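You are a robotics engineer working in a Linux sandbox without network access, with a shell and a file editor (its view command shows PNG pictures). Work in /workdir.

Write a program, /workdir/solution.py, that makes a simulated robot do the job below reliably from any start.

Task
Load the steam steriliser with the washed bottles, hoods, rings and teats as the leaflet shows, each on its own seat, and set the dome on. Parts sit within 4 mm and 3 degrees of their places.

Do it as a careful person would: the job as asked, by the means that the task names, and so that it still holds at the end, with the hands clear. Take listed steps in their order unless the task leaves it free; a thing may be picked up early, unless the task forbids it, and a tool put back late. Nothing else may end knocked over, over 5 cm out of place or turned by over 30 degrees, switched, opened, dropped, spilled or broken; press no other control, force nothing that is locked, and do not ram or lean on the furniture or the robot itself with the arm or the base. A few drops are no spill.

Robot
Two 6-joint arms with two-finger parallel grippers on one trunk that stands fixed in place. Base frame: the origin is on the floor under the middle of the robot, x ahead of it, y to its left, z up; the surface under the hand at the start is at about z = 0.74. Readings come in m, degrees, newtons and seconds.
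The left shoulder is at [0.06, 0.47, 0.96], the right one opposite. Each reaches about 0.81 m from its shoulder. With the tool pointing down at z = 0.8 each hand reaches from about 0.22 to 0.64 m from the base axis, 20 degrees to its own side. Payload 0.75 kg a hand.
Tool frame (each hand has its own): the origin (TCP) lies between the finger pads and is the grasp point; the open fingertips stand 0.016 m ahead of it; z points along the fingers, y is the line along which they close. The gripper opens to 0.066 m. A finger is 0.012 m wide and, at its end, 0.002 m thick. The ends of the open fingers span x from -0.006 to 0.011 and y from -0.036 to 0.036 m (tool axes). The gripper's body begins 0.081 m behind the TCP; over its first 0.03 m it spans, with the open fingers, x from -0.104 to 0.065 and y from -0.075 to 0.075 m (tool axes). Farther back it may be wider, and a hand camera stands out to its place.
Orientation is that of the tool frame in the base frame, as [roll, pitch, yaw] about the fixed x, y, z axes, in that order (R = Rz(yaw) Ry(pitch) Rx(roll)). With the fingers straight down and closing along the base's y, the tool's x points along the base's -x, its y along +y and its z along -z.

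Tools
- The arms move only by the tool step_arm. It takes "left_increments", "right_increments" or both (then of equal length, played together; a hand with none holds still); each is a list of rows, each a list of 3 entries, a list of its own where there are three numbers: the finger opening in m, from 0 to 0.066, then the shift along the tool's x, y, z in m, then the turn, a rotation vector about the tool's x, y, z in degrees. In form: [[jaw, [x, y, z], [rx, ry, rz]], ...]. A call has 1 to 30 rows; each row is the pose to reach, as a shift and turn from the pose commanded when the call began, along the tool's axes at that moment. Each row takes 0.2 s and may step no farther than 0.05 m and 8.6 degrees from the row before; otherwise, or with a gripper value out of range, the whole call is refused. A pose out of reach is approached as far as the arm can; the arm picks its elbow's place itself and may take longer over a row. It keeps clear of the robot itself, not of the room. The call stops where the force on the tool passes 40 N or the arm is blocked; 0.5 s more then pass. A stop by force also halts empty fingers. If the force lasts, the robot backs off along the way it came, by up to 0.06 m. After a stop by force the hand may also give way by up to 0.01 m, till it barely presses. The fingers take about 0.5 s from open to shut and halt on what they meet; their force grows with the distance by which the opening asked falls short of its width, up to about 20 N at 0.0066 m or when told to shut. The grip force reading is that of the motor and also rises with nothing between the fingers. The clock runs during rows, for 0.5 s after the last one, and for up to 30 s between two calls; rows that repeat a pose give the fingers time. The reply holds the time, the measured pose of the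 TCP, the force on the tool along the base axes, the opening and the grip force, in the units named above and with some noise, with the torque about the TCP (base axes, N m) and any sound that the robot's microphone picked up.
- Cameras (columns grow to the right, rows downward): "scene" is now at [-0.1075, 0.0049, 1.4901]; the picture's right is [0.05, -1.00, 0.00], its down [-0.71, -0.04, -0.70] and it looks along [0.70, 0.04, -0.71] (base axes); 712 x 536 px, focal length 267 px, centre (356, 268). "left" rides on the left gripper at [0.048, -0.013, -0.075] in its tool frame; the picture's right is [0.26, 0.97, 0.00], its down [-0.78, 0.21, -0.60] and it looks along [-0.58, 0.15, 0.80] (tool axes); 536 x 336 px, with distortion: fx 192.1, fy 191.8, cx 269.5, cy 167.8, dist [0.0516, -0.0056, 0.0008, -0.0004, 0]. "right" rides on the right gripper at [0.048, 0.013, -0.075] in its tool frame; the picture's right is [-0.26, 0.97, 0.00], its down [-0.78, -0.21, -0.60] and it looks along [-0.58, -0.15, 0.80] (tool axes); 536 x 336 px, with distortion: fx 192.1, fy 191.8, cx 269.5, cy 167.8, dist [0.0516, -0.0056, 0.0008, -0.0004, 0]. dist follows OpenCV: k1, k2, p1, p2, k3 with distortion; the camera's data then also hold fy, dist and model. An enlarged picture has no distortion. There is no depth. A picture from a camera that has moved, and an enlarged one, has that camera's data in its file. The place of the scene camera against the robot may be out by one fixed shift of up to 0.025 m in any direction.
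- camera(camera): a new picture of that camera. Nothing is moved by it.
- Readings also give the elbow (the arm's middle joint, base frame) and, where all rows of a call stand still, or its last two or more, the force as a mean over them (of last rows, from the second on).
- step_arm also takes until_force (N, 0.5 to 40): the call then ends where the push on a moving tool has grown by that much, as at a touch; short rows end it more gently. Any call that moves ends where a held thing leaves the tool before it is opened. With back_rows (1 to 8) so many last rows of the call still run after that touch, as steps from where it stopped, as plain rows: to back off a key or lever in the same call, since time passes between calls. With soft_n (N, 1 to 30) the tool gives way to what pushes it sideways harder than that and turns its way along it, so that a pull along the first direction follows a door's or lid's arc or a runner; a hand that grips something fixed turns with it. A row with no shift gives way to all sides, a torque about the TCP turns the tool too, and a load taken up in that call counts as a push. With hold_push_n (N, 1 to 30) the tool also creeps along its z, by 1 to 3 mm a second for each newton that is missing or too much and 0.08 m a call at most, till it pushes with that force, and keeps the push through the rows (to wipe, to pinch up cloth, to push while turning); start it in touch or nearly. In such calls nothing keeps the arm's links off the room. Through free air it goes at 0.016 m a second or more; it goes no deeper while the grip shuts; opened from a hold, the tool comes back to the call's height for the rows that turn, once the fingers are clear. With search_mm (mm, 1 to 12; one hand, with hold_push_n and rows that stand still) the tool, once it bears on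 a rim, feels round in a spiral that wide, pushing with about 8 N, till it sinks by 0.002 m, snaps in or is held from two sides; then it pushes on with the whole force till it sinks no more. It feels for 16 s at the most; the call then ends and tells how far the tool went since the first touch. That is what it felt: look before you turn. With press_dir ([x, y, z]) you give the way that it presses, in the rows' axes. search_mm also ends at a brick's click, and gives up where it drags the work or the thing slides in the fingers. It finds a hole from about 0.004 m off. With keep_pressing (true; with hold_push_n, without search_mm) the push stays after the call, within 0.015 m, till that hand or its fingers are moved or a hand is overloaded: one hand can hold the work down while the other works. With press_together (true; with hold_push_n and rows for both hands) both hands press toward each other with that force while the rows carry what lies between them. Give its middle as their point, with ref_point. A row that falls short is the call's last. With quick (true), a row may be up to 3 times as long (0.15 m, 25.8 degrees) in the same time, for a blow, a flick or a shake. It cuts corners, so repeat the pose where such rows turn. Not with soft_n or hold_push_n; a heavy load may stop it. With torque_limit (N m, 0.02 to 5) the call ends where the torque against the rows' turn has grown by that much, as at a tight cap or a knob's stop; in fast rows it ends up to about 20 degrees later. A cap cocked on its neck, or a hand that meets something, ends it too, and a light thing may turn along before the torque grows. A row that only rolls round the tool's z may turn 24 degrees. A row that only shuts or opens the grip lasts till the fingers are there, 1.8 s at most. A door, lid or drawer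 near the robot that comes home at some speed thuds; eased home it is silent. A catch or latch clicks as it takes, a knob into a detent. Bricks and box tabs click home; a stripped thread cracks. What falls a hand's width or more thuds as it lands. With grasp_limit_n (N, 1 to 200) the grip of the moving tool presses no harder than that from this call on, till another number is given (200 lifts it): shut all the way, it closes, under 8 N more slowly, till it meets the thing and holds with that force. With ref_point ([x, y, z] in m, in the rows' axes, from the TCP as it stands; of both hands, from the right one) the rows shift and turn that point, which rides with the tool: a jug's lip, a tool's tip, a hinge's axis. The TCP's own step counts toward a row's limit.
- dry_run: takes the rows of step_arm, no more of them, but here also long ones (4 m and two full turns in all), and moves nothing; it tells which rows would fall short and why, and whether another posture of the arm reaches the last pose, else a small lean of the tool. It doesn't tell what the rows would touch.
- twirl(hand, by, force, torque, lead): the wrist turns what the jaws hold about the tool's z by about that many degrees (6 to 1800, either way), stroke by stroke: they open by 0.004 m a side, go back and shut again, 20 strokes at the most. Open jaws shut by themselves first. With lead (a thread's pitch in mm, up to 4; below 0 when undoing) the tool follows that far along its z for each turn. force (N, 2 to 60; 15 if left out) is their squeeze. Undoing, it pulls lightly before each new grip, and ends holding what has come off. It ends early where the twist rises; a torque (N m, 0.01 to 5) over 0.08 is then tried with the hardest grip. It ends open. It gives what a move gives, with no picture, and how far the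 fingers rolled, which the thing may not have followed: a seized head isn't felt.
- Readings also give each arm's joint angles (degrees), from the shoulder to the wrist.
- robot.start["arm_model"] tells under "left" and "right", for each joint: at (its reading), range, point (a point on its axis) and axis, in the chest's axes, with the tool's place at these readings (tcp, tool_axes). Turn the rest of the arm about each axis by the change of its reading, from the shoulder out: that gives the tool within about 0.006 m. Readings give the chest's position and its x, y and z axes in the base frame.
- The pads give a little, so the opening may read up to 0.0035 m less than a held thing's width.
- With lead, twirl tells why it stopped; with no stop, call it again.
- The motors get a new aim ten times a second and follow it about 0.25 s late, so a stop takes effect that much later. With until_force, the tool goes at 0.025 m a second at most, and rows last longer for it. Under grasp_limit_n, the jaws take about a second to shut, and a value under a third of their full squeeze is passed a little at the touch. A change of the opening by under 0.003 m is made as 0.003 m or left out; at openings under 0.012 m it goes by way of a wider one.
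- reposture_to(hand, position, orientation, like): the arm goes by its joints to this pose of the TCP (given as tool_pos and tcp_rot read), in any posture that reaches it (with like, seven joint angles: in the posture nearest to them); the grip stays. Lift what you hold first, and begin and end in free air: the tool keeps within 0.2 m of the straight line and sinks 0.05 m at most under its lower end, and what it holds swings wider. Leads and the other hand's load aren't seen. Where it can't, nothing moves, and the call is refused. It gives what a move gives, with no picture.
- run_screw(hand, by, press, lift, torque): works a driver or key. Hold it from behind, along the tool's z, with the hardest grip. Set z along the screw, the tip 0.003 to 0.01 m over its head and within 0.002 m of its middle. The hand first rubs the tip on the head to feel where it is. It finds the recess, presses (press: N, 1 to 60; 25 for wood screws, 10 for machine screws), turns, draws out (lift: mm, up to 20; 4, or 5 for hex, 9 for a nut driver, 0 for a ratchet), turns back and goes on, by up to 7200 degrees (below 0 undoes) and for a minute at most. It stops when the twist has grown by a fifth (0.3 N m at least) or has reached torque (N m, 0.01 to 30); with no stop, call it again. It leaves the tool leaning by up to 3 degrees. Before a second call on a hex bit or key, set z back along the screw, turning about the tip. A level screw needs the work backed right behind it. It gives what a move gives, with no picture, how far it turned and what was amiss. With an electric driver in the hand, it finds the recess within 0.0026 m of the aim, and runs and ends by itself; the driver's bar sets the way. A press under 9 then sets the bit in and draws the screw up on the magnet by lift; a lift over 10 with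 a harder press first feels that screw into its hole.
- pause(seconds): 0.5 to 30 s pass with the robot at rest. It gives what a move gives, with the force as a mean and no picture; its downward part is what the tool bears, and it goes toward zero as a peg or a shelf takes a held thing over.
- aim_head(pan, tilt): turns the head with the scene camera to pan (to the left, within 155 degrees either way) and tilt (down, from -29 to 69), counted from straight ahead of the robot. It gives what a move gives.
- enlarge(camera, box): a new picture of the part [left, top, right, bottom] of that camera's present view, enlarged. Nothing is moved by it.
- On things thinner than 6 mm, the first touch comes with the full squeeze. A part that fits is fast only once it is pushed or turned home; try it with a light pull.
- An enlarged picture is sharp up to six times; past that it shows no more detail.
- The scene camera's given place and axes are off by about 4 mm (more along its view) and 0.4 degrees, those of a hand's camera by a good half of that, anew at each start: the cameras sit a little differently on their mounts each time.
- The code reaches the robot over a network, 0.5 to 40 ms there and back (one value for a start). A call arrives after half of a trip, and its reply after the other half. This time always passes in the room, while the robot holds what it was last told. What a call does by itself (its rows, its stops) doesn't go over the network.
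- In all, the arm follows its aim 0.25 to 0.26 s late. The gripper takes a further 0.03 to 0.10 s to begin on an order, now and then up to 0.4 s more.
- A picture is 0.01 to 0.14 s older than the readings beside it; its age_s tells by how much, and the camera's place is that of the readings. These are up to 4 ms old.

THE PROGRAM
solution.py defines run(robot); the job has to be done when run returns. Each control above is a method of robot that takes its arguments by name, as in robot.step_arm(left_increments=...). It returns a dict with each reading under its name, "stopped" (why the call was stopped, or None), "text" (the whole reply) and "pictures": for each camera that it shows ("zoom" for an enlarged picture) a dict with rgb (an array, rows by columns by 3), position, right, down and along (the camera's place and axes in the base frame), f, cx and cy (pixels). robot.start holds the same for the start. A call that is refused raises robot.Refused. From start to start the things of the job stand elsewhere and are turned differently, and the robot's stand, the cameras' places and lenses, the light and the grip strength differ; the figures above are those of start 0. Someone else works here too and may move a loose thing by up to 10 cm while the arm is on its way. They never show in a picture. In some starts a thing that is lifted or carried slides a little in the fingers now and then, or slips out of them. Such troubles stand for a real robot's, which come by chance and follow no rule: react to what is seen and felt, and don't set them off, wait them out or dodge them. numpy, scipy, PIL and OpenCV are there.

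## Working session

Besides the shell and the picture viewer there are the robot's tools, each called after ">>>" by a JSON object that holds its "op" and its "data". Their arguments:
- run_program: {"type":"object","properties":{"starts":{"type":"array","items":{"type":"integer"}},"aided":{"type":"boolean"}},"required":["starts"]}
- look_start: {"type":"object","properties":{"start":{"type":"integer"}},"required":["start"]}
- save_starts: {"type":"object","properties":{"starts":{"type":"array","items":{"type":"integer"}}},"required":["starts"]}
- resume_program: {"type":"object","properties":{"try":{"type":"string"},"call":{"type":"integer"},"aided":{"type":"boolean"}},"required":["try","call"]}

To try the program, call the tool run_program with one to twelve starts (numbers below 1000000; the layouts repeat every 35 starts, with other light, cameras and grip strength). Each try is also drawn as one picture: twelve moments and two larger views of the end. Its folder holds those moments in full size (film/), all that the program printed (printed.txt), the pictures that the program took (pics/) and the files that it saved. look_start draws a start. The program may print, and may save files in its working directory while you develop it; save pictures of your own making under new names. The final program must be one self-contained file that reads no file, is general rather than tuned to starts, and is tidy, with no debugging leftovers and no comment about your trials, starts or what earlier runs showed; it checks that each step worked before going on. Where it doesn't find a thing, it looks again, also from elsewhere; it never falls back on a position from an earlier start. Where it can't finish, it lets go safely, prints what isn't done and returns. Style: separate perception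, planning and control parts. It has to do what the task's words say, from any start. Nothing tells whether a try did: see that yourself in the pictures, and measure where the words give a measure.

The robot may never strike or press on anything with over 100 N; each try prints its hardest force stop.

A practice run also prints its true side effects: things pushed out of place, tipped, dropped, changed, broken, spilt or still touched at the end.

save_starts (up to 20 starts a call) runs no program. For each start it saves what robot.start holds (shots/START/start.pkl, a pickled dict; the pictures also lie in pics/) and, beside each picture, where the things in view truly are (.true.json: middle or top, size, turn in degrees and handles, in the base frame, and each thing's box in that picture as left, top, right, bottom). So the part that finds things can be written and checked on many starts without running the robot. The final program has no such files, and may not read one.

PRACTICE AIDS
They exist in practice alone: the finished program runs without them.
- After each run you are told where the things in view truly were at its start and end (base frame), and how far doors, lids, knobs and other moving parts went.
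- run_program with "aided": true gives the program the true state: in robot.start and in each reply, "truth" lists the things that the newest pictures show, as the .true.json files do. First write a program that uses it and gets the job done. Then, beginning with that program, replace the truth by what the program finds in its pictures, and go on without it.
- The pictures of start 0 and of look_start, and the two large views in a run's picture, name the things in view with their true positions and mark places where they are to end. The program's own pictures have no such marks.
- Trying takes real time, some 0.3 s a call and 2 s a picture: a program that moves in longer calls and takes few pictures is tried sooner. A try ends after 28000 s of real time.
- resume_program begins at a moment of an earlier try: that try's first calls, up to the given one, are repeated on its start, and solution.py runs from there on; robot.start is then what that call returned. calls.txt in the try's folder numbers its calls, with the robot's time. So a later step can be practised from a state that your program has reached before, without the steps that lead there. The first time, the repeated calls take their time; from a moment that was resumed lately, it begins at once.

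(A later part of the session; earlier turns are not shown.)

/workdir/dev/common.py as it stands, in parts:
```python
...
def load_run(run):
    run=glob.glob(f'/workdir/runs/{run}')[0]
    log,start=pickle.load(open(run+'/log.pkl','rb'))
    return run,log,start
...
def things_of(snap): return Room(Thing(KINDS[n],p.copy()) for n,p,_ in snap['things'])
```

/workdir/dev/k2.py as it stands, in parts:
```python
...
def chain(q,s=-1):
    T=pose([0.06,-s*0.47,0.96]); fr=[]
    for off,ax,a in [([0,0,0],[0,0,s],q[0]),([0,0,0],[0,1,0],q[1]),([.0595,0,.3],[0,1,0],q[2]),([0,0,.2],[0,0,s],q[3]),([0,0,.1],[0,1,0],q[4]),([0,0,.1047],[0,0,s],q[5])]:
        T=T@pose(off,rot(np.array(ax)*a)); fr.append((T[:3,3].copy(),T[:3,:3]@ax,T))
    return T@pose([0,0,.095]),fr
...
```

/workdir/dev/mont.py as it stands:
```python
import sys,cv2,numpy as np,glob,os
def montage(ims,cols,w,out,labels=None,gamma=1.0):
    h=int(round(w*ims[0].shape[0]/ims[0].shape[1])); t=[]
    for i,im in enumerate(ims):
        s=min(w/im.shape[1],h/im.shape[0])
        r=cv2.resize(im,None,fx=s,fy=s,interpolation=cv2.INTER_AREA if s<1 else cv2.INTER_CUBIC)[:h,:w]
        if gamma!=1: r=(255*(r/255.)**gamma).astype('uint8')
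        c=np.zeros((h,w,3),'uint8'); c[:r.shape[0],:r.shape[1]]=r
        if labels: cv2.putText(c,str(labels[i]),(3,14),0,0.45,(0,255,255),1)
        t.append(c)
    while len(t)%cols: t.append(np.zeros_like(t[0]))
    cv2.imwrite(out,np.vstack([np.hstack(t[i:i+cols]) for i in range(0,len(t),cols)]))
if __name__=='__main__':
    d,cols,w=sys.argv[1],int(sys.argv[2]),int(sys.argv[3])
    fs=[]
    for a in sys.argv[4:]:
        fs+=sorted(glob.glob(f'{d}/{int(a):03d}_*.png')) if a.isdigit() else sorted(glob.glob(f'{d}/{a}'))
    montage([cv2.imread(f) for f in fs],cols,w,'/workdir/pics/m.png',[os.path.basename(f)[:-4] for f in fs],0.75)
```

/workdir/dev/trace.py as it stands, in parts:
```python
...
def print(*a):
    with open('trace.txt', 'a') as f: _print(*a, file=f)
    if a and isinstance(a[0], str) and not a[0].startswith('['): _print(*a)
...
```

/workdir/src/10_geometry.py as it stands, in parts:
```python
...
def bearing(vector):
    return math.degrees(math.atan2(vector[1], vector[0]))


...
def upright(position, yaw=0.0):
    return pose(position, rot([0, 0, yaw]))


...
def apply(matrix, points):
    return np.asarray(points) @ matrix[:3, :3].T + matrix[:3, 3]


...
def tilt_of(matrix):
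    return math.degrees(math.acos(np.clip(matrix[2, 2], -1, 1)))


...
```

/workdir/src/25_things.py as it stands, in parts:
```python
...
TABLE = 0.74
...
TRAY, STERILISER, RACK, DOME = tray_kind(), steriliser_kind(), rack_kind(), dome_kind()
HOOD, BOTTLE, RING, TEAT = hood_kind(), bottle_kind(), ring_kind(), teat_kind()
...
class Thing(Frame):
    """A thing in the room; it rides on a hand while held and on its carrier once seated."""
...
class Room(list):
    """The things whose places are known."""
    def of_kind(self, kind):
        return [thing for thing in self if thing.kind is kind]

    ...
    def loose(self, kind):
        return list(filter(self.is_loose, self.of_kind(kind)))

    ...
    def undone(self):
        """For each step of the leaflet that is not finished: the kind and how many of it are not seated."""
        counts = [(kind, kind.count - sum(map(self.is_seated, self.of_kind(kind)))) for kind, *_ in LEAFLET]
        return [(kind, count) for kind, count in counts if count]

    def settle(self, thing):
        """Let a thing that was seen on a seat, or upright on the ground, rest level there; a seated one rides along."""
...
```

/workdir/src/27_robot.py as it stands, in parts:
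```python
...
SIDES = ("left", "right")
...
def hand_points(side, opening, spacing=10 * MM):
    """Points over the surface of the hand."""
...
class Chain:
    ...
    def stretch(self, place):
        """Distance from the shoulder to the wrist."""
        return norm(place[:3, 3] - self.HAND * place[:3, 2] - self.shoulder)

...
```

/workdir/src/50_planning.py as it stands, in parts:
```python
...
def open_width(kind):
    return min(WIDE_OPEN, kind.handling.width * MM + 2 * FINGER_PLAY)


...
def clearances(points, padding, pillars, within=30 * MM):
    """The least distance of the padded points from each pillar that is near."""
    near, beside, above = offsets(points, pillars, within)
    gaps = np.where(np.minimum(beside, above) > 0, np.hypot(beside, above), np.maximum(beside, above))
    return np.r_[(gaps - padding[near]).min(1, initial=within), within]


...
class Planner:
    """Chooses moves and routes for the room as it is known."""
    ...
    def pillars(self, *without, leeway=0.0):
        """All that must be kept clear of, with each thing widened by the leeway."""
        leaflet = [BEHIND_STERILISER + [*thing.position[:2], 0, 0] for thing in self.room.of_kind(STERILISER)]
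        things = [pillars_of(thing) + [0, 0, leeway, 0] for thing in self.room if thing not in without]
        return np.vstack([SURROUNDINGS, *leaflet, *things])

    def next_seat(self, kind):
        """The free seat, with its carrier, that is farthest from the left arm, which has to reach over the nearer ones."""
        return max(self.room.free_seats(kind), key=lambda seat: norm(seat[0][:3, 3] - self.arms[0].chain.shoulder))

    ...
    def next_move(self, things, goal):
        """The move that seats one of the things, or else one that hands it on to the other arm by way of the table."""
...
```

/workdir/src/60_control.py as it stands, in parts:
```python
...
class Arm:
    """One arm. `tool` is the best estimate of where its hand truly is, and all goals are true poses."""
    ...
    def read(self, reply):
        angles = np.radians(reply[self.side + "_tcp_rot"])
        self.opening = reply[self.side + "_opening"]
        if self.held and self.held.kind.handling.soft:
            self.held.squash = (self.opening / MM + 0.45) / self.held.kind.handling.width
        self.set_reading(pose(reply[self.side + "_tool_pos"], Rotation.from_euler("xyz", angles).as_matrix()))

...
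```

>>> {"op": "run_program", "data": {"starts": [20,21,22,23,24,25]}}

```text
start 20: the program ran to its end; ended at 926 s after 795 calls; force stops 0; side effects: none; picture: runs/032_start20/film.png
truly, at the start (base frame, m): steam steriliser middle [0.476, 0.05, 0.832], turned -90.0 degrees; purple washed hood middle [0.511, 0.466, 0.767], turned -90.0 degrees; purple washed ring middle [0.437, 0.466, 0.754], turned -90.0 degrees; purple washed bottle middle [0.593, 0.392, 0.79], turned 90.0 degrees; amber teat middle [0.369, 0.466, 0.765], turned -90.0 degrees; purple washed hood middle [0.511, 0.392, 0.767], turned -90.0 degrees; purple washed ring middle [0.437, 0.392, 0.754], turned -90.0 degrees; amber teat middle [0.369, 0.392, 0.765], turned -90.0 degrees; purple washed bottle middle [0.593, 0.466, 0.79], turned 90.0 degrees; purple washed bottle middle [0.593, 0.318, 0.79], turned 90.0 degrees; purple washed hood middle [0.511, 0.318, 0.767], turned -90.0 degrees; purple washed ring middle [0.437, 0.318, 0.754], turned -90.0 degrees; upper rack middle [0.396, -0.185, 0.762], turned -90.0 degrees; amber teat middle [0.369, 0.318, 0.765], turned -90.0 degrees; purple washed bottle middle [0.593, 0.244, 0.79], turned 90.0 degrees; purple washed hood middle [0.511, 0.244, 0.767], turned -90.0 degrees
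truly, at the end (base frame, m): steam steriliser middle [0.476, 0.05, 0.832], turned -90.0 degrees; purple washed ring middle [0.475, 0.112, 0.912], turned -169.0 degrees; amber teat middle [0.43, 0.004, 0.925], turned -90.0 degrees; purple washed hood middle [0.477, -0.021, 0.823], turned -46.0 degrees; purple washed ring middle [0.413, 0.049, 0.912], turned -98.0 degrees; amber teat middle [0.522, 0.098, 0.925], turned -149.0 degrees; purple washed bottle middle [0.425, -0.002, 0.846], turned 121.0 degrees; purple washed hood middle [0.477, 0.121, 0.823], turned -130.0 degrees; purple washed ring middle [0.54, 0.051, 0.912], turned -69.0 degrees; upper rack middle [0.476, 0.051, 0.921], turned -89.0 degrees; amber teat middle [0.523, 0.006, 0.925], turned -179.0 degrees; purple washed bottle middle [0.426, 0.1, 0.846], turned 80.0 degrees; purple washed hood middle [0.405, 0.049, 0.823], turned -31.0 degrees; steriliser dome middle [0.475, 0.049, 0.893], turned -88.0 degrees; purple washed ring middle [0.477, -0.012, 0.912], turned 20.0 degrees; amber teat middle [0.43, 0.096, 0.925], turned -25.0 degrees
The steriliser is loaded and its dome is on.

start 21: the program ran to its end; ended at 42 s after 56 calls; force stops 0; side effects: none; picture: runs/032_start21/film.png
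truly, at the start (base frame, m): steam steriliser middle [0.526, 0.05, 0.832], turned -90.0 degrees; purple washed hood middle [0.561, 0.466, 0.767], turned -90.0 degrees; purple washed ring middle [0.487, 0.466, 0.754], turned -90.0 degrees; purple washed bottle middle [0.643, 0.392, 0.79], turned 90.0 degrees; amber teat middle [0.419, 0.466, 0.765], turned -90.0 degrees; purple washed hood middle [0.561, 0.392, 0.767], turned -90.0 degrees; purple washed ring middle [0.487, 0.392, 0.754], turned -90.0 degrees; amber teat middle [0.419, 0.392, 0.765], turned -90.0 degrees; purple washed bottle middle [0.643, 0.466, 0.79], turned 90.0 degrees; purple washed bottle middle [0.643, 0.318, 0.79], turned 90.0 degrees; purple washed hood middle [0.561, 0.318, 0.767], turned -90.0 degrees; purple washed ring middle [0.487, 0.318, 0.754], turned -90.0 degrees; upper rack middle [0.436, -0.175, 0.762], turned -88.0 degrees; amber teat middle [0.419, 0.318, 0.765], turned -90.0 degrees; purple washed bottle middle [0.643, 0.244, 0.79], turned 90.0 degrees; purple washed hood middle [0.561, 0.244, 0.767], turned -90.0 degrees
truly, at the end (base frame, m): steam steriliser middle [0.526, 0.05, 0.832], turned -90.0 degrees; purple washed hood middle [0.561, 0.466, 0.767], turned -90.0 degrees; purple washed ring middle [0.487, 0.466, 0.754], turned -90.0 degrees; purple washed bottle middle [0.643, 0.392, 0.79], turned 90.0 degrees; amber teat middle [0.419, 0.466, 0.765], turned -90.0 degrees; purple washed hood middle [0.561, 0.392, 0.767], turned -90.0 degrees; purple washed ring middle [0.487, 0.392, 0.754], turned -90.0 degrees; amber teat middle [0.419, 0.392, 0.765], turned -90.0 degrees; purple washed bottle middle [0.643, 0.466, 0.79], turned 90.0 degrees; purple washed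 bottle middle [0.643, 0.318, 0.79], turned 90.0 degrees; purple washed hood middle [0.561, 0.318, 0.767], turned -90.0 degrees; purple washed ring middle [0.487, 0.318, 0.754], turned -90.0 degrees; upper rack middle [0.436, -0.175, 0.762], turned -88.0 degrees; amber teat middle [0.419, 0.318, 0.765], turned -90.0 degrees; purple washed bottle middle [0.643, 0.244, 0.79], turned 90.0 degrees; purple washed hood middle [0.561, 0.244, 0.767], turned -90.0 degrees
Setback: there is no way to bring a hood to its seat.
Setback: there is no way to bring a hood to its seat.
Setback: there is no way to bring a hood to its seat.
Setback: there is no way to bring a hood to its seat.
Setback: there is no way to bring a hood to its seat.
Setback: there is no way to bring a hood to its seat.
Setback: there is no way to bring a hood to its seat.
Setback: there is no way to bring a hood to its seat.
Setback: there is no way to bring a hood to its seat.
Not done: 4 x hood, 4 x bottle, 1 x rack, 4 x ring, 4 x teat, 1 x dome

start 22: the program ran to its end; ended at 748 s after 603 calls; force stops 0; side effects: none; picture: runs/032_start22/film.png
truly, at the start (base frame, m): steam steriliser middle [0.376, 0.1, 0.832], turned -90.0 degrees; purple washed hood middle [0.411, 0.517, 0.767], turned -88.0 degrees; purple washed ring middle [0.337, 0.514, 0.754], turned -88.0 degrees; purple washed bottle middle [0.496, 0.446, 0.79], turned 92.0 degrees; amber teat middle [0.269, 0.511, 0.765], turned -88.0 degrees; purple washed hood middle [0.414, 0.443, 0.767], turned -88.0 degrees; purple washed ring middle [0.34, 0.44, 0.754], turned -88.0 degrees; amber teat middle [0.272, 0.437, 0.765], turned -88.0 degrees; purple washed bottle middle [0.493, 0.52, 0.79], turned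 92.0 degrees; purple washed bottle middle [0.499, 0.372, 0.79], turned 92.0 degrees; purple washed hood middle [0.417, 0.369, 0.767], turned -88.0 degrees; purple washed ring middle [0.343, 0.366, 0.754], turned -88.0 degrees; upper rack middle [0.296, -0.135, 0.762], turned -90.0 degrees; amber teat middle [0.275, 0.363, 0.765], turned -88.0 degrees; purple washed bottle middle [0.501, 0.298, 0.79], turned 92.0 degrees; purple washed hood middle [0.419, 0.295, 0.767], turned -88.0 degrees
truly, at the end (base frame, m): steam steriliser middle [0.376, 0.1, 0.832], turned -90.0 degrees; purple washed hood middle [0.375, 0.029, 0.823], turned 22.0 degrees; purple washed ring middle [0.315, 0.102, 0.912], turned -169.0 degrees; purple washed bottle middle [0.325, 0.05, 0.846], turned 133.0 degrees; amber teat middle [0.422, 0.145, 0.925], turned -140.0 degrees; purple washed ring middle [0.376, 0.038, 0.912], turned -89.0 degrees; amber teat middle [0.422, 0.054, 0.925], turned -60.0 degrees; purple washed hood middle [0.306, 0.1, 0.823], turned -38.0 degrees; purple washed ring middle [0.439, 0.099, 0.912], turned -99.0 degrees; upper rack middle [0.376, 0.1, 0.921], turned -91.0 degrees; amber teat middle [0.331, 0.055, 0.925], turned -97.0 degrees; purple washed bottle middle [0.325, 0.151, 0.846], turned 82.0 degrees; purple washed hood middle [0.377, 0.172, 0.823], turned -117.0 degrees; steriliser dome middle [0.376, 0.099, 0.893], turned -60.0 degrees; purple washed ring middle [0.377, 0.164, 0.912], turned -28.0 degrees; amber teat middle [0.331, 0.148, 0.925], turned 159.0 degrees
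The steriliser is loaded and its dome is on.

start 23: the program ran to its end; ended at 750 s after 593 calls; force stops 0; side effects: none; picture: runs/032_start23/film.png
truly, at the start (base frame, m): steam steriliser middle [0.372, 0.1, 0.832], turned -90.0 degrees; purple washed hood middle [0.411, 0.516, 0.767], turned -90.0 degrees; purple washed ring middle [0.337, 0.516, 0.754], turned -90.0 degrees; purple washed bottle middle [0.493, 0.442, 0.79], turned 90.0 degrees; amber teat middle [0.269, 0.516, 0.765], turned -90.0 degrees; purple washed hood middle [0.411, 0.442, 0.767], turned -90.0 degrees; purple washed ring middle [0.337, 0.442, 0.754], turned -90.0 degrees; amber teat middle [0.269, 0.442, 0.765], turned -90.0 degrees; purple washed bottle middle [0.493, 0.516, 0.79], turned 90.0 degrees; purple washed bottle middle [0.493, 0.368, 0.79], turned 90.0 degrees; purple washed hood middle [0.411, 0.368, 0.767], turned -90.0 degrees; purple washed ring middle [0.337, 0.368, 0.754], turned -90.0 degrees; upper rack middle [0.288, -0.123, 0.762], turned -91.0 degrees; amber teat middle [0.269, 0.368, 0.765], turned -90.0 degrees; purple washed bottle middle [0.493, 0.294, 0.79], turned 90.0 degrees; purple washed hood middle [0.411, 0.294, 0.767], turned -90.0 degrees
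truly, at the end (base frame, m): steam steriliser middle [0.372, 0.1, 0.832], turned -90.0 degrees; purple washed hood middle [0.373, 0.029, 0.823], turned -20.0 degrees; purple washed ring middle [0.31, 0.1, 0.912], turned -170.0 degrees; purple washed bottle middle [0.323, 0.05, 0.846], turned 130.0 degrees; amber teat middle [0.326, 0.145, 0.925], turned -69.0 degrees; purple washed ring middle [0.373, 0.038, 0.912], turned -86.0 degrees; amber teat middle [0.418, 0.147, 0.925], turned -120.0 degrees; purple washed hood middle [0.301, 0.1, 0.823], turned -40.0 degrees; purple washed ring middle [0.435, 0.1, 0.912], turned -90.0 degrees; upper rack middle [0.373, 0.1, 0.921], turned -90.0 degrees; amber teat middle [0.326, 0.054, 0.925], turned -99.0 degrees; purple washed bottle middle [0.322, 0.151, 0.846], turned 80.0 degrees; steriliser dome middle [0.372, 0.1, 0.893], turned -102.0 degrees; purple washed ring middle [0.373, 0.163, 0.912], turned -30.0 degrees; amber teat middle [0.419, 0.054, 0.925], turned -111.0 degrees; drying tray middle [0.381, 0.405, 0.757], turned -90.0 degrees
The steriliser is loaded and its dome is on.

start 24: the program ran to its end; ended at 835 s after 676 calls; force stops 0; side effects: none; picture: runs/032_start24/film.png
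truly, at the start (base frame, m): steam steriliser middle [0.376, 0.15, 0.832], turned -90.0 degrees; purple washed hood middle [0.411, 0.566, 0.767], turned -90.0 degrees; purple washed ring middle [0.337, 0.566, 0.754], turned -90.0 degrees; purple washed bottle middle [0.493, 0.492, 0.79], turned 90.0 degrees; amber teat middle [0.269, 0.566, 0.765], turned -90.0 degrees; purple washed hood middle [0.411, 0.492, 0.767], turned -90.0 degrees; purple washed ring middle [0.337, 0.492, 0.754], turned -90.0 degrees; amber teat middle [0.269, 0.492, 0.765], turned -90.0 degrees; purple washed bottle middle [0.493, 0.566, 0.79], turned 90.0 degrees; purple washed bottle middle [0.493, 0.418, 0.79], turned 90.0 degrees; purple washed hood middle [0.411, 0.418, 0.767], turned -90.0 degrees; purple washed ring middle [0.337, 0.418, 0.754], turned -90.0 degrees; upper rack middle [0.285, -0.093, 0.762], turned -93.0 degrees; amber teat middle [0.269, 0.418, 0.765], turned -90.0 degrees; purple washed bottle middle [0.493, 0.344, 0.79], turned 90.0 degrees; purple washed hood middle [0.411, 0.344, 0.767], turned -90.0 degrees
truly, at the end (base frame, m): steam steriliser middle [0.376, 0.15, 0.832], turned -90.0 degrees; purple washed ring middle [0.376, 0.213, 0.912], turned -111.0 degrees; purple washed bottle middle [0.326, 0.099, 0.846], turned 40.0 degrees; amber teat middle [0.329, 0.197, 0.925], turned -90.0 degrees; purple washed hood middle [0.377, 0.079, 0.823], turned 20.0 degrees; purple washed ring middle [0.438, 0.152, 0.912], turned -91.0 degrees; amber teat middle [0.421, 0.104, 0.925], turned -60.0 degrees; purple washed bottle middle [0.324, 0.201, 0.846], turned 60.0 degrees; purple washed ring middle [0.375, 0.089, 0.912], turned -90.0 degrees; upper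 rack middle [0.375, 0.151, 0.921], turned -90.0 degrees; amber teat middle [0.421, 0.197, 0.925], turned -120.0 degrees; purple washed hood middle [0.305, 0.15, 0.823], turned -40.0 degrees; steriliser dome middle [0.375, 0.151, 0.893], turned -67.0 degrees; purple washed ring middle [0.312, 0.151, 0.912], turned -61.0 degrees; amber teat middle [0.33, 0.104, 0.925], turned -100.0 degrees; drying tray middle [0.381, 0.455, 0.757], turned -90.0 degrees
The steriliser is loaded and its dome is on.

start 25: the program ran to its end; ended at 815 s after 664 calls; force stops 0; side effects: none; picture: runs/032_start25/film.png
truly, at the start (base frame, m): steam steriliser middle [0.426, 0.1, 0.832], turned -90.0 degrees; purple washed hood middle [0.459, 0.503, 0.767], turned -90.0 degrees; purple washed ring middle [0.378, 0.525, 0.754], turned -1.0 degrees; purple washed bottle middle [0.541, 0.429, 0.79], turned 90.0 degrees; amber teat middle [0.317, 0.503, 0.765], turned -90.0 degrees; purple washed hood middle [0.459, 0.429, 0.767], turned -90.0 degrees; purple washed ring middle [0.385, 0.429, 0.754], turned -90.0 degrees; amber teat middle [0.317, 0.429, 0.765], turned -90.0 degrees; purple washed bottle middle [0.541, 0.503, 0.79], turned 90.0 degrees; purple washed bottle middle [0.541, 0.355, 0.79], turned 90.0 degrees; purple washed hood middle [0.459, 0.355, 0.767], turned -90.0 degrees; purple washed ring middle [0.385, 0.355, 0.754], turned -90.0 degrees; upper rack middle [0.346, -0.135, 0.762], turned -90.0 degrees; amber teat middle [0.317, 0.355, 0.765], turned -90.0 degrees; purple washed bottle middle [0.541, 0.281, 0.79], turned 90.0 degrees; purple washed hood middle [0.459, 0.281, 0.767], turned -90.0 degrees
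truly, at the end (base frame, m): steam steriliser middle [0.426, 0.1, 0.832], turned -90.0 degrees; purple washed ring middle [0.363, 0.101, 0.912], turned 39.0 degrees; amber teat middle [0.38, 0.147, 0.925], turned -64.0 degrees; purple washed hood middle [0.427, 0.029, 0.823], turned -44.0 degrees; purple washed ring middle [0.426, 0.037, 0.912], turned -160.0 degrees; amber teat middle [0.472, 0.146, 0.925], turned -120.0 degrees; purple washed bottle middle [0.375, 0.05, 0.846], turned 130.0 degrees; purple washed ring middle [0.489, 0.1, 0.912], turned -91.0 degrees; upper rack middle [0.426, 0.1, 0.921], turned -90.0 degrees; amber teat middle [0.472, 0.055, 0.925], turned -114.0 degrees; purple washed bottle middle [0.375, 0.151, 0.846], turned 81.0 degrees; purple washed hood middle [0.354, 0.1, 0.823], turned -45.0 degrees; steriliser dome middle [0.428, 0.1, 0.893], turned -68.0 degrees; purple washed ring middle [0.426, 0.163, 0.912], turned -30.0 degrees; amber teat middle [0.379, 0.055, 0.925], turned -70.0 degrees; drying tray middle [0.429, 0.392, 0.757], turned -90.0 degrees
Setback: a loose thing is not seen where it was, and may be in the way.
The steriliser is loaded and its dome is on.
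```

```bash
cd /workdir && ls shots | tr '\n' ' '; echo; cat dev/common.py; echo ------; cat dev/p2.py; echo -----; cat dev/s2.py; ls dev
```

```text
0 1 10 11 12 13 14 15 16 17 18 19 2 3 4 5 6 7 8 9 
import pickle,glob,json,sys,os,time
for _f in sorted(glob.glob('/workdir/src/*.py')): exec(open(_f).read())
exec(open('/workdir/dev/hooks.py').read().split('# ---- patches')[0])
sys.path.insert(0,'/workdir/dev')
from mont import montage
def load_run(run):
    run=glob.glob(f'/workdir/runs/{run}')[0]
    log,start=pickle.load(open(run+'/log.pkl','rb'))
    return run,log,start
def pic_data(run,entry):
    (c,d),=entry[4]['pictures'].items()
    f=glob.glob(f'{run}/pics/{entry[1]+1:03d}_{c}.*g')[0]
    return {**d,'rgb':cv2.imread(f)[:,:,::-1].copy()}
def mosaic(run,entries):
    ds=[pic_data(run,e) for e in entries]
    cols=sum(d['cy']==ds[0]['cy'] for d in ds)
    return {**ds[0],'rgb':np.vstack([np.hstack([d['rgb'] for d in ds[i:i+cols]]) for i in range(0,len(ds),cols)])}
KINDS={k.name:k for k in (TRAY,STERILISER,RACK,DOME,HOOD,BOTTLE,RING,TEAT)}
def truth_things(truth):
    out=[]
    for t in truth:
        k=[k for n,k in KINDS.items() if n in t['name']][-1] if 'dome' not in t['name'] else DOME
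        out.append(Thing(k,upright([*t['centre'][:2],TABLE+(k.count>1)*.004],t['yaw']+90 if k.period else 0)))
    return out
def ba(make,G,free,views,its=(5,3,2,2),spread_=None):
    """make(G)->list of shapes (one per thing in each view); views: (picture, things, frame, unknowns)"""
    for reach in its:
        H=np.eye(len(free))*.05; g=np.zeros(len(free)); keep=[]; st=[]
        base=make(G); alts=[make({**G,k:G[k]+1e-4}) for k in free]
        for pic,things,shown,frame,U in views:
            for t in things:
                if t.kind.name in base: t.shape=base[t.kind.name]
            A=np.eye(U.shape[1]); B=np.zeros((U.shape[1],len(free))); bp=np.zeros(U.shape[1]); home=frame.local
            for t in shown:
                o=Outline(pic,t,things)
                if len(o)<5: continue
                off,sure=o.match(reach); eye=inverse(o.place())[:3,3]; Jp=[]
                for u in U.T:
                    frame.local=twisted(home,u*1e-4); Jp.append(np.sum((o.project()-o.pixels)*o.normals,1)/1e-4)
                frame.local=home; Jp=np.array(Jp).T; Jg=np.zeros((len(o),len(free)))
                if t.kind.name in base:
                    allp=t.shape.edges(eye).points; idx=[np.argmin(np.abs(allp-p).sum(1)) for p in o.points]
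                    for i,a in enumerate(alts):
                        q=a[t.kind.name].edges(eye).points
                        if len(q)==len(allp): Jg[:,i]=np.sum((pic.project(apply(o.place(),q[idx]))-o.pixels)*o.normals,1)/1e-4
                w=sure**2/(1+(off/max(.6,reach/2))**2)**2
                A+=Jp.T@(w[:,None]*Jp); B+=Jp.T@(w[:,None]*Jg); bp+=Jp.T@(w*off); H+=Jg.T@(w[:,None]*Jg); g+=Jg.T@(w*off)
                st.append((np.sqrt((w*off**2).sum()/(w.sum()+1e-9)),((sure>.4)&(abs(off)<1.2)).mean()))
            Ai=np.linalg.inv(A); H-=B.T@Ai@B; g-=B.T@Ai@bp; keep.append((frame,U,Ai,B,bp))
        d=np.linalg.solve(H,g)
        for k,x in zip(free,d): G[k]+=x
        for frame,U,Ai,B,bp in keep: frame.local=twisted(frame.local,U@(Ai@(bp-B@d)))
    print('rms,support',np.mean(st,0)); print(', '.join(f'{k}={G[k]:.2f}({s:.2f})' for k,s in zip(free,np.sqrt(np.diag(np.linalg.inv(H))))))
def pic_files(run,log):
    calls=[e for e in log if e[0]=='call' and e[2] in('camera','enlarge')]
    files=sorted((f for f in glob.glob(run+'/pics/*.png') if not os.path.basename(f).startswith('000')),key=lambda f:int(os.path.basename(f).split('_')[0]))
    return {c[1]:(c,f) for c,f in zip(calls,files)}
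def data_of(entry):
    c,f=entry; (k,d),=c[4]['pictures'].items()
    return {**d,'rgb':cv2.imread(f)[:,:,::-1].copy()}
def restore(snap,entry):
    """things, tools, picture of a logged state"""
    side=entry[0][3]['camera']; tools={s:Frame(v[0].copy()) for s,v in snap['arms'].items()}
    things=[]
    for n,p,par in snap['things']:
        t=Thing(KINDS[n],p.copy())
        if par: t.attach(tools[par[0]])
        things.append(t)
    pic=Picture(data_of(entry),Frame(snap['arms'][side][1].copy(),tools[side]))
    for prism in finger_prisms(snap['arms'][side][3]): pic.cover(apply(tools[side].place,prism.reshape(-1,3)))
    return things,tools,pic
def scene_of(run,log,n,snap):
    P=pic_files(run,log); es=[]
    while n in P and P[n][0][2]=='enlarge': es.insert(0,P[n]); n-=1
    ds=[data_of(e) for e in es]
    cols=sum(d['cy']==ds[0]['cy'] for d in ds)
    d={**ds[0],'rgb':np.vstack([np.hstack([d['rgb'] for d in ds[i:i+cols]]) for i in range(0,len(ds),cols)])}
    return Picture(d,Frame(snap['scene'].copy()))
def things_of(snap): return Room(Thing(KINDS[n],p.copy()) for n,p,_ in snap['things'])
------
# offline plan on the first survey of a run
exec(open('/workdir/dev/common.py').read())
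class R: pass
class OffEyes(Eyes):
    def scene_picture(self, points):
        p=self.pic; p.camera=self.scene_camera; return p
for r in sys.argv[1:]:
    run,log,start=load_run(r); R.start=start
    st=[e for e in log if e[0]=='state' and e[2]=='survey']
    room=Room(); E=OffEyes(R,[],room); E.pic=scene_of(run,log,st[0][1],st[0][3]); E.survey()
    arms=[Arm(R,s) for s in SIDES]; P=Planner(arms,room); at=dict(PARKED)
    while room.undone():
        kind=room.undone()[0][0]; t0=time.time()
        m=P.next_move(room.loose(kind),P.next_seat(kind)[0])
        if m is None: print('NONE',kind.name); t=room.loose(kind)[0]; t.local=P.next_seat(kind)[0]; room.settle(t); continue
        hand=hand_points(m.arm.side,open_width(kind))
        cl=[clearances(apply(p@m.grip,hand),np.zeros(len(hand)),P.pillars(m.thing)).min()*1000 for p in (m.start,m.goal)]
        print('  ',kind.name,m.arm.side,'cost %.2f tilt %.0f'%(m.cost,180-tilt_of(m.grip)),'yaws %.0f %.0f'%(bearing(m.start[:3,0]),bearing(m.goal[:3,0])),'clear',np.round(cl,1),'stretch %.3f %.3f'%tuple(m.arm.chain.stretch(p@m.grip) for p in (m.start,m.goal)),'t %.1f'%(time.time()-t0), m.start[:2,3], m.goal[:2,3])
        m.thing.local=m.goal; room.settle(m.thing)
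-----
exec(open('/workdir/dev/common.py').read())
class R: pass
class OffEyes(Eyes):
    def scene_picture(self, points):
        p=self.pic; p.camera=self.scene_camera; return p
for r in sys.argv[1:]:
    run,log,start=load_run(r); R.start=start
    st=[e for e in log if e[0]=='state' and e[2]=='survey']
    room=Room(); E=OffEyes(R,[],room); E.pic=scene_of(run,log,st[0][1],st[0][3]); old=things_of(st[0][3])
    t=time.time(); E.survey()
    print(r,len(room),'t %.1f'%(time.time()-t),'max diff %.1f mm'%(1000*max(min(norm(t.position-u.position) for u in old.of_kind(t.kind)) for t in room)))
a1.py
a2.py
base.py
build.py
c1.py
c2.py
common.py
drop.py
e1.py
e2.py
e3.py
ev.sh
f0.py
f1.py
f2.py
fake.py
g1.py
g2.py
g3.py
g4.py
g5.py
h1.py
hide.py
hooks.py
j1.py
j2.py
k1.py
k2.py
kin.py
l1.py
l2.py
locks.pkl
m1.py
mont.py
n1.py
n2.py
p1.py
p2.py
q1.py
q2.py
q3.py
q4.py
q5.py
q6.py
r1.py
s1.py
s2.py
sub.py
t.py
t1.py
trace.py
v1.py
x1.py
x2.py
x3.py
```

View /workdir/runs/032_start21/film.png

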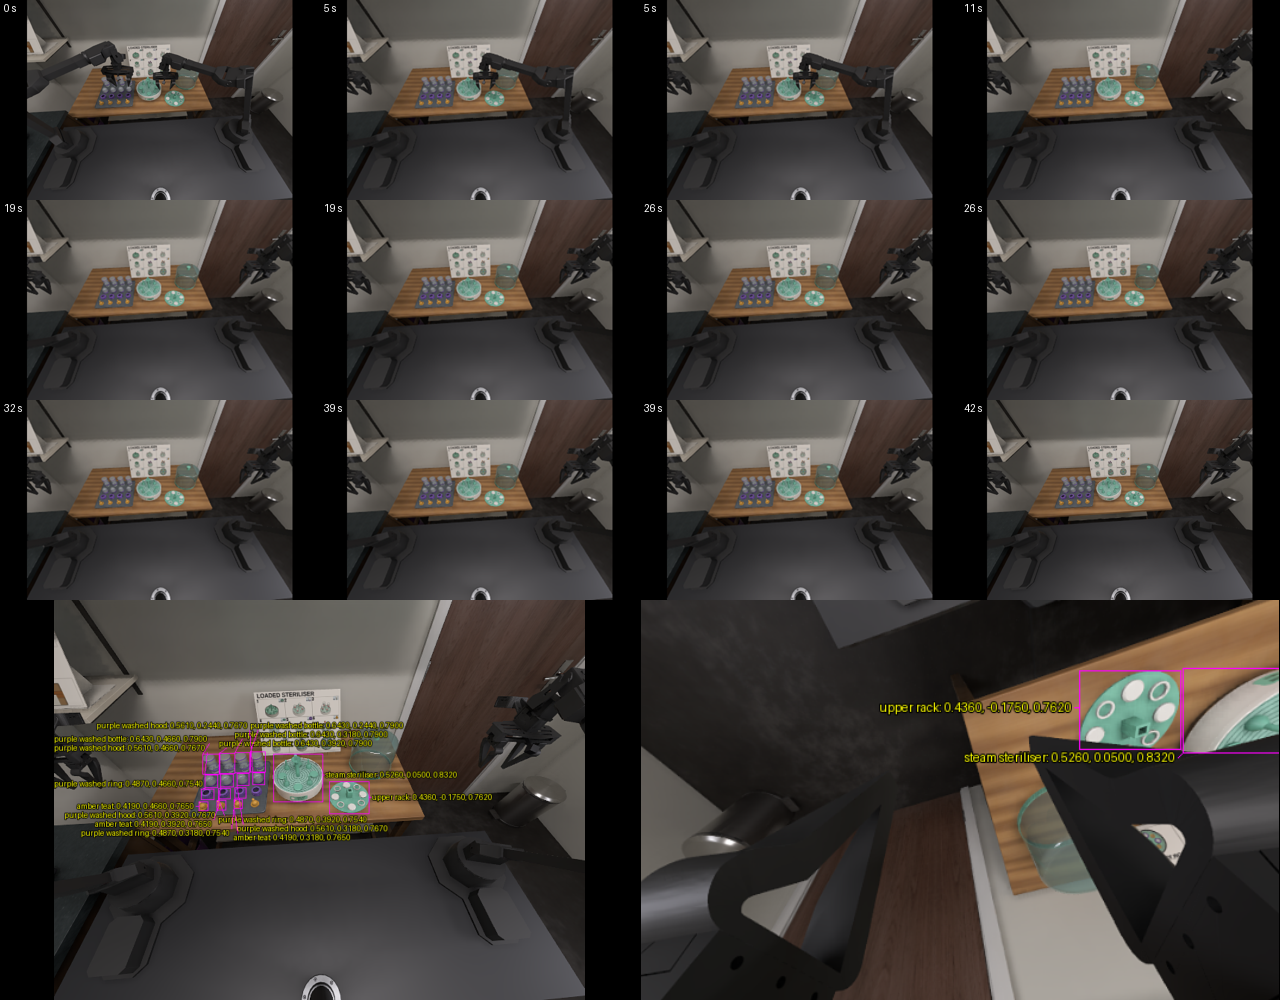

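>>> {"op": "save_starts", "data": {"starts": [20,21,22,23,24,25]}}

```text
shots/20: start.pkl, pics/000_scene.true.json, pics/000_right.true.json, pics/000_left.true.json
shots/21: start.pkl, pics/000_scene.true.json, pics/000_right.true.json, pics/000_left.true.json
shots/22: start.pkl, pics/000_scene.true.json, pics/000_right.true.json, pics/000_left.true.json
shots/23: start.pkl, pics/000_scene.true.json, pics/000_right.true.json, pics/000_left.true.json
shots/24: start.pkl, pics/000_scene.true.json, pics/000_right.true.json, pics/000_left.true.json
shots/25: start.pkl, pics/000_scene.true.json, pics/000_right.true.json, pics/000_left.true.json
```

```bash
cd /workdir && python3 - <<'E'
import json,glob
for s in range(26):
    T={}
    for f in glob.glob(f'shots/{s}/pics/*.true.json'):
        d=json.load(open(f)); d=d if isinstance(d,list) else d.get('things',d)
        for t in d: T.setdefault(t['name'],set()).add(tuple(round(x,3) for x in t.get('centre',t.get('middle'))[:2])+(round(t.get('yaw',t.get('turn',0))),))
    g=lambda k:[sorted(v) for n,v in T.items() if k in n]
    print(s,'ster',g('steam'),'rack',g('rack'),'dome',g('dome'),'tray',g('tray'),'bottle',(g('bottle')or[[None]])[0][-1])
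E
cat dev/hooks.py | head -60; ls runs/032_start21 runs/032_start21/pics | head -40
```

```text
0 ster [[(0.476, 0.05, -90)]] rack [[(0.396, -0.185, -90)]] dome [] tray [] bottle (0.609, 0.251, 94)
1 ster [[(0.426, 0.1, -90)]] rack [[(0.346, -0.135, -90)]] dome [] tray [] bottle (0.543, 0.516, 90)
2 ster [[(0.376, 0.05, -90)]] rack [[(0.296, -0.185, -90)]] dome [] tray [] bottle (0.493, 0.466, 90)
3 ster [[(0.376, 0.1, -90)]] rack [[(0.286, -0.151, -89)]] dome [] tray [] bottle (0.5, 0.511, 90)
4 ster [[(0.476, 0.05, -90)]] rack [[(0.396, -0.185, -90)]] dome [] tray [] bottle (0.6, 0.247, 92)
5 ster [[(0.476, 0.1, -90)]] rack [[(0.39, -0.14, -89)]] dome [] tray [] bottle (0.589, 0.286, 90)
6 ster [[(0.476, 0.1, -90)]] rack [[(0.386, -0.123, -90)]] dome [] tray [] bottle (0.593, 0.516, 90)
7 ster [[(0.376, 0.1, -90)]] rack [[(0.287, -0.138, -85)]] dome [] tray [] bottle (0.493, 0.516, 90)
8 ster [[(0.426, 0.15, -90)]] rack [[(0.346, -0.085, -90)]] dome [] tray [] bottle (0.543, 0.555, 89)
9 ster [[(0.476, 0.1, -90)]] rack [[(0.385, -0.124, -88)]] dome [] tray [] bottle (0.608, 0.299, 93)
10 ster [[(0.376, 0.05, -90)]] rack [[(0.296, -0.185, -90)]] dome [] tray [] bottle (0.493, 0.466, 90)
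11 ster [[(0.476, 0.05, -90)]] rack [[(0.389, -0.183, -91)]] dome [] tray [] bottle (0.593, 0.466, 90)
12 ster [[(0.376, 0.05, -90)]] rack [[(0.296, -0.185, -90)]] dome [] tray [] bottle (0.504, 0.24, 91)
13 ster [[(0.476, 0.1, -90)]] rack [[(0.396, -0.135, -90)]] dome [] tray [] bottle (0.593, 0.516, 90)
14 ster [[(0.476, 0.1, -90)]] rack [[(0.393, -0.124, -89)]] dome [] tray [] bottle (0.593, 0.516, 90)
15 ster [[(0.426, 0.1, -90)]] rack [[(0.342, -0.143, -91)]] dome [] tray [] bottle (0.543, 0.516, 90)
16 ster [[(0.426, 0.05, -90)]] rack [[(0.342, -0.196, -88)]] dome [] tray [] bottle (0.543, 0.466, 90)
17 ster [[(0.376, 0.05, -90)]] rack [[(0.296, -0.185, -90)]] dome [] tray [] bottle (0.511, 0.251, 93)
18 ster [[(0.376, 0.1, -90)]] rack [[(0.296, -0.147, -90)]] dome [] tray [] bottle (0.503, 0.512, 90)
19 ster [[(0.426, 0.15, -90)]] rack [[(0.336, -0.077, -89)]] dome [] tray [] bottle (0.55, 0.556, 88)
20 ster [[(0.476, 0.05, -90)]] rack [[(0.396, -0.185, -90)]] dome [] tray [] bottle (0.593, 0.466, 90)
21 ster [[(0.526, 0.05, -90)]] rack [[(0.436, -0.175, -88)]] dome [] tray [] bottle (0.643, 0.466, 90)
22 ster [[(0.376, 0.1, -90)]] rack [[(0.296, -0.135, -90)]] dome [] tray [] bottle (0.501, 0.298, 92)
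23 ster [[(0.372, 0.1, -90)]] rack [[(0.288, -0.123, -91)]] dome [] tray [] bottle (0.493, 0.516, 90)
24 ster [[(0.376, 0.15, -90)]] rack [[(0.285, -0.093, -93)]] dome [] tray [] bottle (0.493, 0.566, 90)
25 ster [[(0.426, 0.1, -90)]] rack [[(0.346, -0.135, -90)]] dome [] tray [] bottle (0.541, 0.503, 90)
# ---- development hooks (not part of the final program)
import pickle, time
np.set_printoptions(precision=4, suppress=True, linewidth=170)
LOG = []
class Recorder:
    def __init__(s, robot):
        s._r = robot; s.start = robot.start; s.Refused = robot.Refused; s.n = 0; s.clock = 0; s.truth = robot.start.get('truth')
    def __getattr__(s, name):
        def call(**kw):
            r = getattr(s._r, name)(**kw); s.n += 1; s.clock = r.get('clock', s.clock); s.last = r
            if r.get('truth'): s.truth = r['truth']
            LOG.append(('call', s.n, name, kw, {k: (v if k != 'pictures' else {c: {a: b for a, b in d.items() if a != 'rgb'} for c, d in v.items()}) for k, v in r.items()}))
            return r
        return call
def draw(picture, things, others, scale=1.5, gamma=0.7, cover=True):
    im = (255 * (np.clip(picture.rgb[:, :, ::-1], 0, 255) / 255.) ** gamma).astype('uint8')
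    if cover:
        c, _ = cv2.findContours(picture.covered, cv2.RETR_LIST, cv2.CHAIN_APPROX_NONE); cv2.drawContours(im, c, -1, (0, 160, 0), 1)
    im = cv2.resize(im, None, fx=scale, fy=scale, interpolation=cv2.INTER_CUBIC)
    for t in things:
        o = Outline(picture, t, others)
        if not len(o): continue
        off, sure = o.match(2)
        for i, px in enumerate(o.pixels):
            c = (0, 0, 255) if sure[i] < 0.4 else (255, 0, 0) if abs(off[i]) < 1.2 else (0, 255, 255)
            cv2.circle(im, tuple((((px + 0.5) * scale - 0.5) * 8).astype(int).tolist()), 8, c, -1, cv2.LINE_AA, 3)
    return im
NAMES = {'steriliser': 'steriliser', 'rack': 'rack', 'hood': 'hood', 'bottle': 'bottle', 'ring': 'ring', 'teat': 'teat', 'dome': 'dome'}
def versus_truth(things, truth):
    if not truth: return
    S = [t for t in truth if 'steriliser' in t['name'] and 'dome' not in t['name']]
    own = [t for t in things if t.kind is STERILISER]
    off = own[0].position[:2] - S[0]['centre'][:2] if S and own else np.zeros(2)
    print('world offset', (off * 1000).round(1))
    for t in things:
        c = [u for u in truth if t.kind.name in u['name']]
        if not c: print('  ', t.kind.name, t.position); continue
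        u = min(c, key=lambda u: norm(t.position[:2] - off - u['centre'][:2]))
        print('  ', t.kind.name, t.position, 'err', ((t.position[:2] - off - u['centre'][:2]) * 1000).round(1), 'yaw', round(bearing(t.place[:3, 0]), 1), u['yaw'] + 90)
runs/032_start21:
calls.txt
film
film.png
pics
printed.txt
solution.py

runs/032_start21/pics:
000_left.json
000_left.png
000_right.json
000_right.png
000_scene.json
000_scene.png
005_zoom.json
005_zoom.png
006_zoom.json
006_zoom.png
007_zoom.json
007_zoom.png
008_zoom.json
008_zoom.png
009_zoom.json
009_zoom.png
010_zoom.json
010_zoom.png
011_zoom.json
011_zoom.png
013_zoom.json
013_zoom.png
014_zoom.json
014_zoom.png
015_zoom.json
015_zoom.png
016_zoom.json
016_zoom.png
017_zoom.json
017_zoom.png
018_zoom.json
```

```bash
cd /workdir && cat > dev/p3.py <<'E'
# offline plan on a synthetic room with the steriliser at x,y
exec(open('/workdir/dev/common.py').read())
class R: pass
R.start=pickle.load(open('/workdir/shots/21/start.pkl','rb'))
def make_room(sx,sy,dome=(0.11,-0.28)):
    room=Room()
    def add(k,dx,dy,z=0): room.append(Thing(k,upright([sx+dx,sy+dy,TABLE+z])))
    add(STERILISER,0,0); add(TRAY,0.005,0.305); add(DOME,*dome); add(RACK,-0.08,-0.235)
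    for k,dx in ((RING,-0.039),(TEAT,-0.107),(BOTTLE,0.117),(HOOD,0.035)):
        for dy in (0.194,0.268,0.342,0.416): add(k,dx,dy,0.004)
    return room
def plan(sx,sy,verbose=True):
    room=make_room(sx,sy); arms=[Arm(R,s) for s in SIDES]; P=Planner(arms,room); out=[]
    while room.undone():
        kind=room.undone()[0][0]; t0=time.time(); seat=P.next_seat(kind)[0]
        m=P.next_move(room.loose(kind),seat)
        if m is None:
            out.append(kind.name[:2].upper()+'!')
            if verbose: print('NONE',kind.name,seat[:2,3])
            t=room.loose(kind)[0]; t.local=seat; room.settle(t); continue
        hand=hand_points(m.arm.side,open_width(kind))
        cl=[clearances(apply(p@m.grip,hand),np.zeros(len(hand)),P.pillars(m.thing)).min()*1000 for p in (m.start,m.goal)]
        out.append('%s%s%.0f'%(kind.name[:2],m.arm.side[0].upper(),180-tilt_of(m.grip)))
        if verbose: print('  ',kind.name,m.arm.side,'cost %.2f tilt %.0f'%(m.cost,180-tilt_of(m.grip)),'yaws %.0f %.0f'%(bearing(m.start[:3,0]),bearing(m.goal[:3,0])),'clear',np.round(cl,1),'stretch %.3f %.3f'%tuple(m.arm.chain.stretch(p@m.grip) for p in (m.start,m.goal)),'t %.1f'%(time.time()-t0), m.start[:2,3], m.goal[:2,3])
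        m.thing.local=m.goal; room.settle(m.thing)
    print(sx,sy,' '.join(out),flush=True)
if __name__=='__main__' and len(sys.argv)>1:
    for a in sys.argv[1:]: plan(*map(float,a.split(',')),verbose=len(sys.argv)==2)
E
python3 - <<'E'
exec(open('/workdir/dev/common.py').read())
for r in sorted(glob.glob('/workdir/runs/031_start*'))+sorted(glob.glob('/workdir/runs/028_start*')):
    run,log,start=load_run(os.path.basename(r)); st=[e for e in log if e[0]=='state' and e[2]=='survey']
    room=things_of(st[0][3]); s=room.of_kind(STERILISER)[0].position
    print(r[-12:],s[:2],[ (t.position-s)[:2] for t in room.of_kind(DOME)], start['arm_model']['left']['point'][1], start['chest position'])
E
```

```text
/031_start82 [0.3663 0.0438] [array([ 0.1157, -0.3787])] [0.06, 0.47, 0.0] [0.0001, 0.0, 0.9599]
/031_start83 [0.4627 0.1071] [array([ 0.1093, -0.3651])] [0.06, 0.47, 0.0] [0.0, 0.0001, 0.9602]
/031_start84 [0.4712 0.0968] [array([ 0.1071, -0.3658])] [0.06, 0.47, 0.0] [-0.0, 0.0001, 0.96]
/031_start85 [0.4367 0.09  ] [array([ 0.1091, -0.3652])] [0.06, 0.47, 0.0] [-0.0001, 0.0, 0.9601]
/031_start86 [0.424  0.0595] [array([ 0.1114, -0.3645])] [0.06, 0.47, 0.0] [-0.0, 0.0001, 0.9599]
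/031_start87 [0.3819 0.0437] [array([ 0.1059, -0.3661])] [0.06, 0.47, 0.0] [0.0001, 0.0, 0.9599]
/031_start88 [0.3849 0.0923] [array([ 0.1092, -0.3651])] [0.06, 0.47, 0.0] [-0.0, 0.0001, 0.96]
/031_start89 [0.427  0.1541] [array([ 0.1104, -0.3647])] [0.06, 0.47, 0.0] [-0.0, -0.0001, 0.9602]
/028_start50 [0.4222 0.1111] [array([ 0.1102, -0.3648])] [0.06, 0.47, 0.0] [0.0001, -0.0, 0.9599]
/028_start52 [0.3817 0.0463] [array([ 0.1082, -0.3654])] [0.06, 0.47, 0.0] [-0.0001, -0.0002, 0.9599]
/028_start53 [0.3688 0.1005] [array([ 0.1131, -0.3639])] [0.06, 0.47, 0.0] [-0.0, -0.0001, 0.9601]
/028_start54 [0.4942 0.1339] [array([ 0.0409, -0.3335])] [0.06, 0.47, 0.0] [-0.0002, 0.0, 0.9598]
/028_start70 [0.4648 0.0397] [array([ 0.111 , -0.3646])] [0.06, 0.47, 0.0] [-0.0001, 0.0, 0.9601]
/028_start71 [0.4294 0.0992] [array([ 0.111 , -0.3646])] [0.06, 0.47, 0.0] [-0.0001, -0.0001, 0.96]
/028_start72 [0.3705 0.0565] [array([ 0.1077, -0.3656])] [0.06, 0.47, 0.0] [0.0001, 0.0001, 0.96]
/028_start73 [0.366  0.1096] [array([ 0.1103, -0.3806])] [0.06, 0.47, 0.0] [-0.0002, 0.0001, 0.96]
/028_start74 [0.4735 0.0393] [array([ 0.1126, -0.3641])] [0.06, 0.47, 0.0] [-0.0, -0.0001, 0.9602]
/028_start75 [0.4693 0.1109] [array([ 0.1106, -0.3647])] [0.06, 0.47, 0.0] [0.0001, -0.0002, 0.96]
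```

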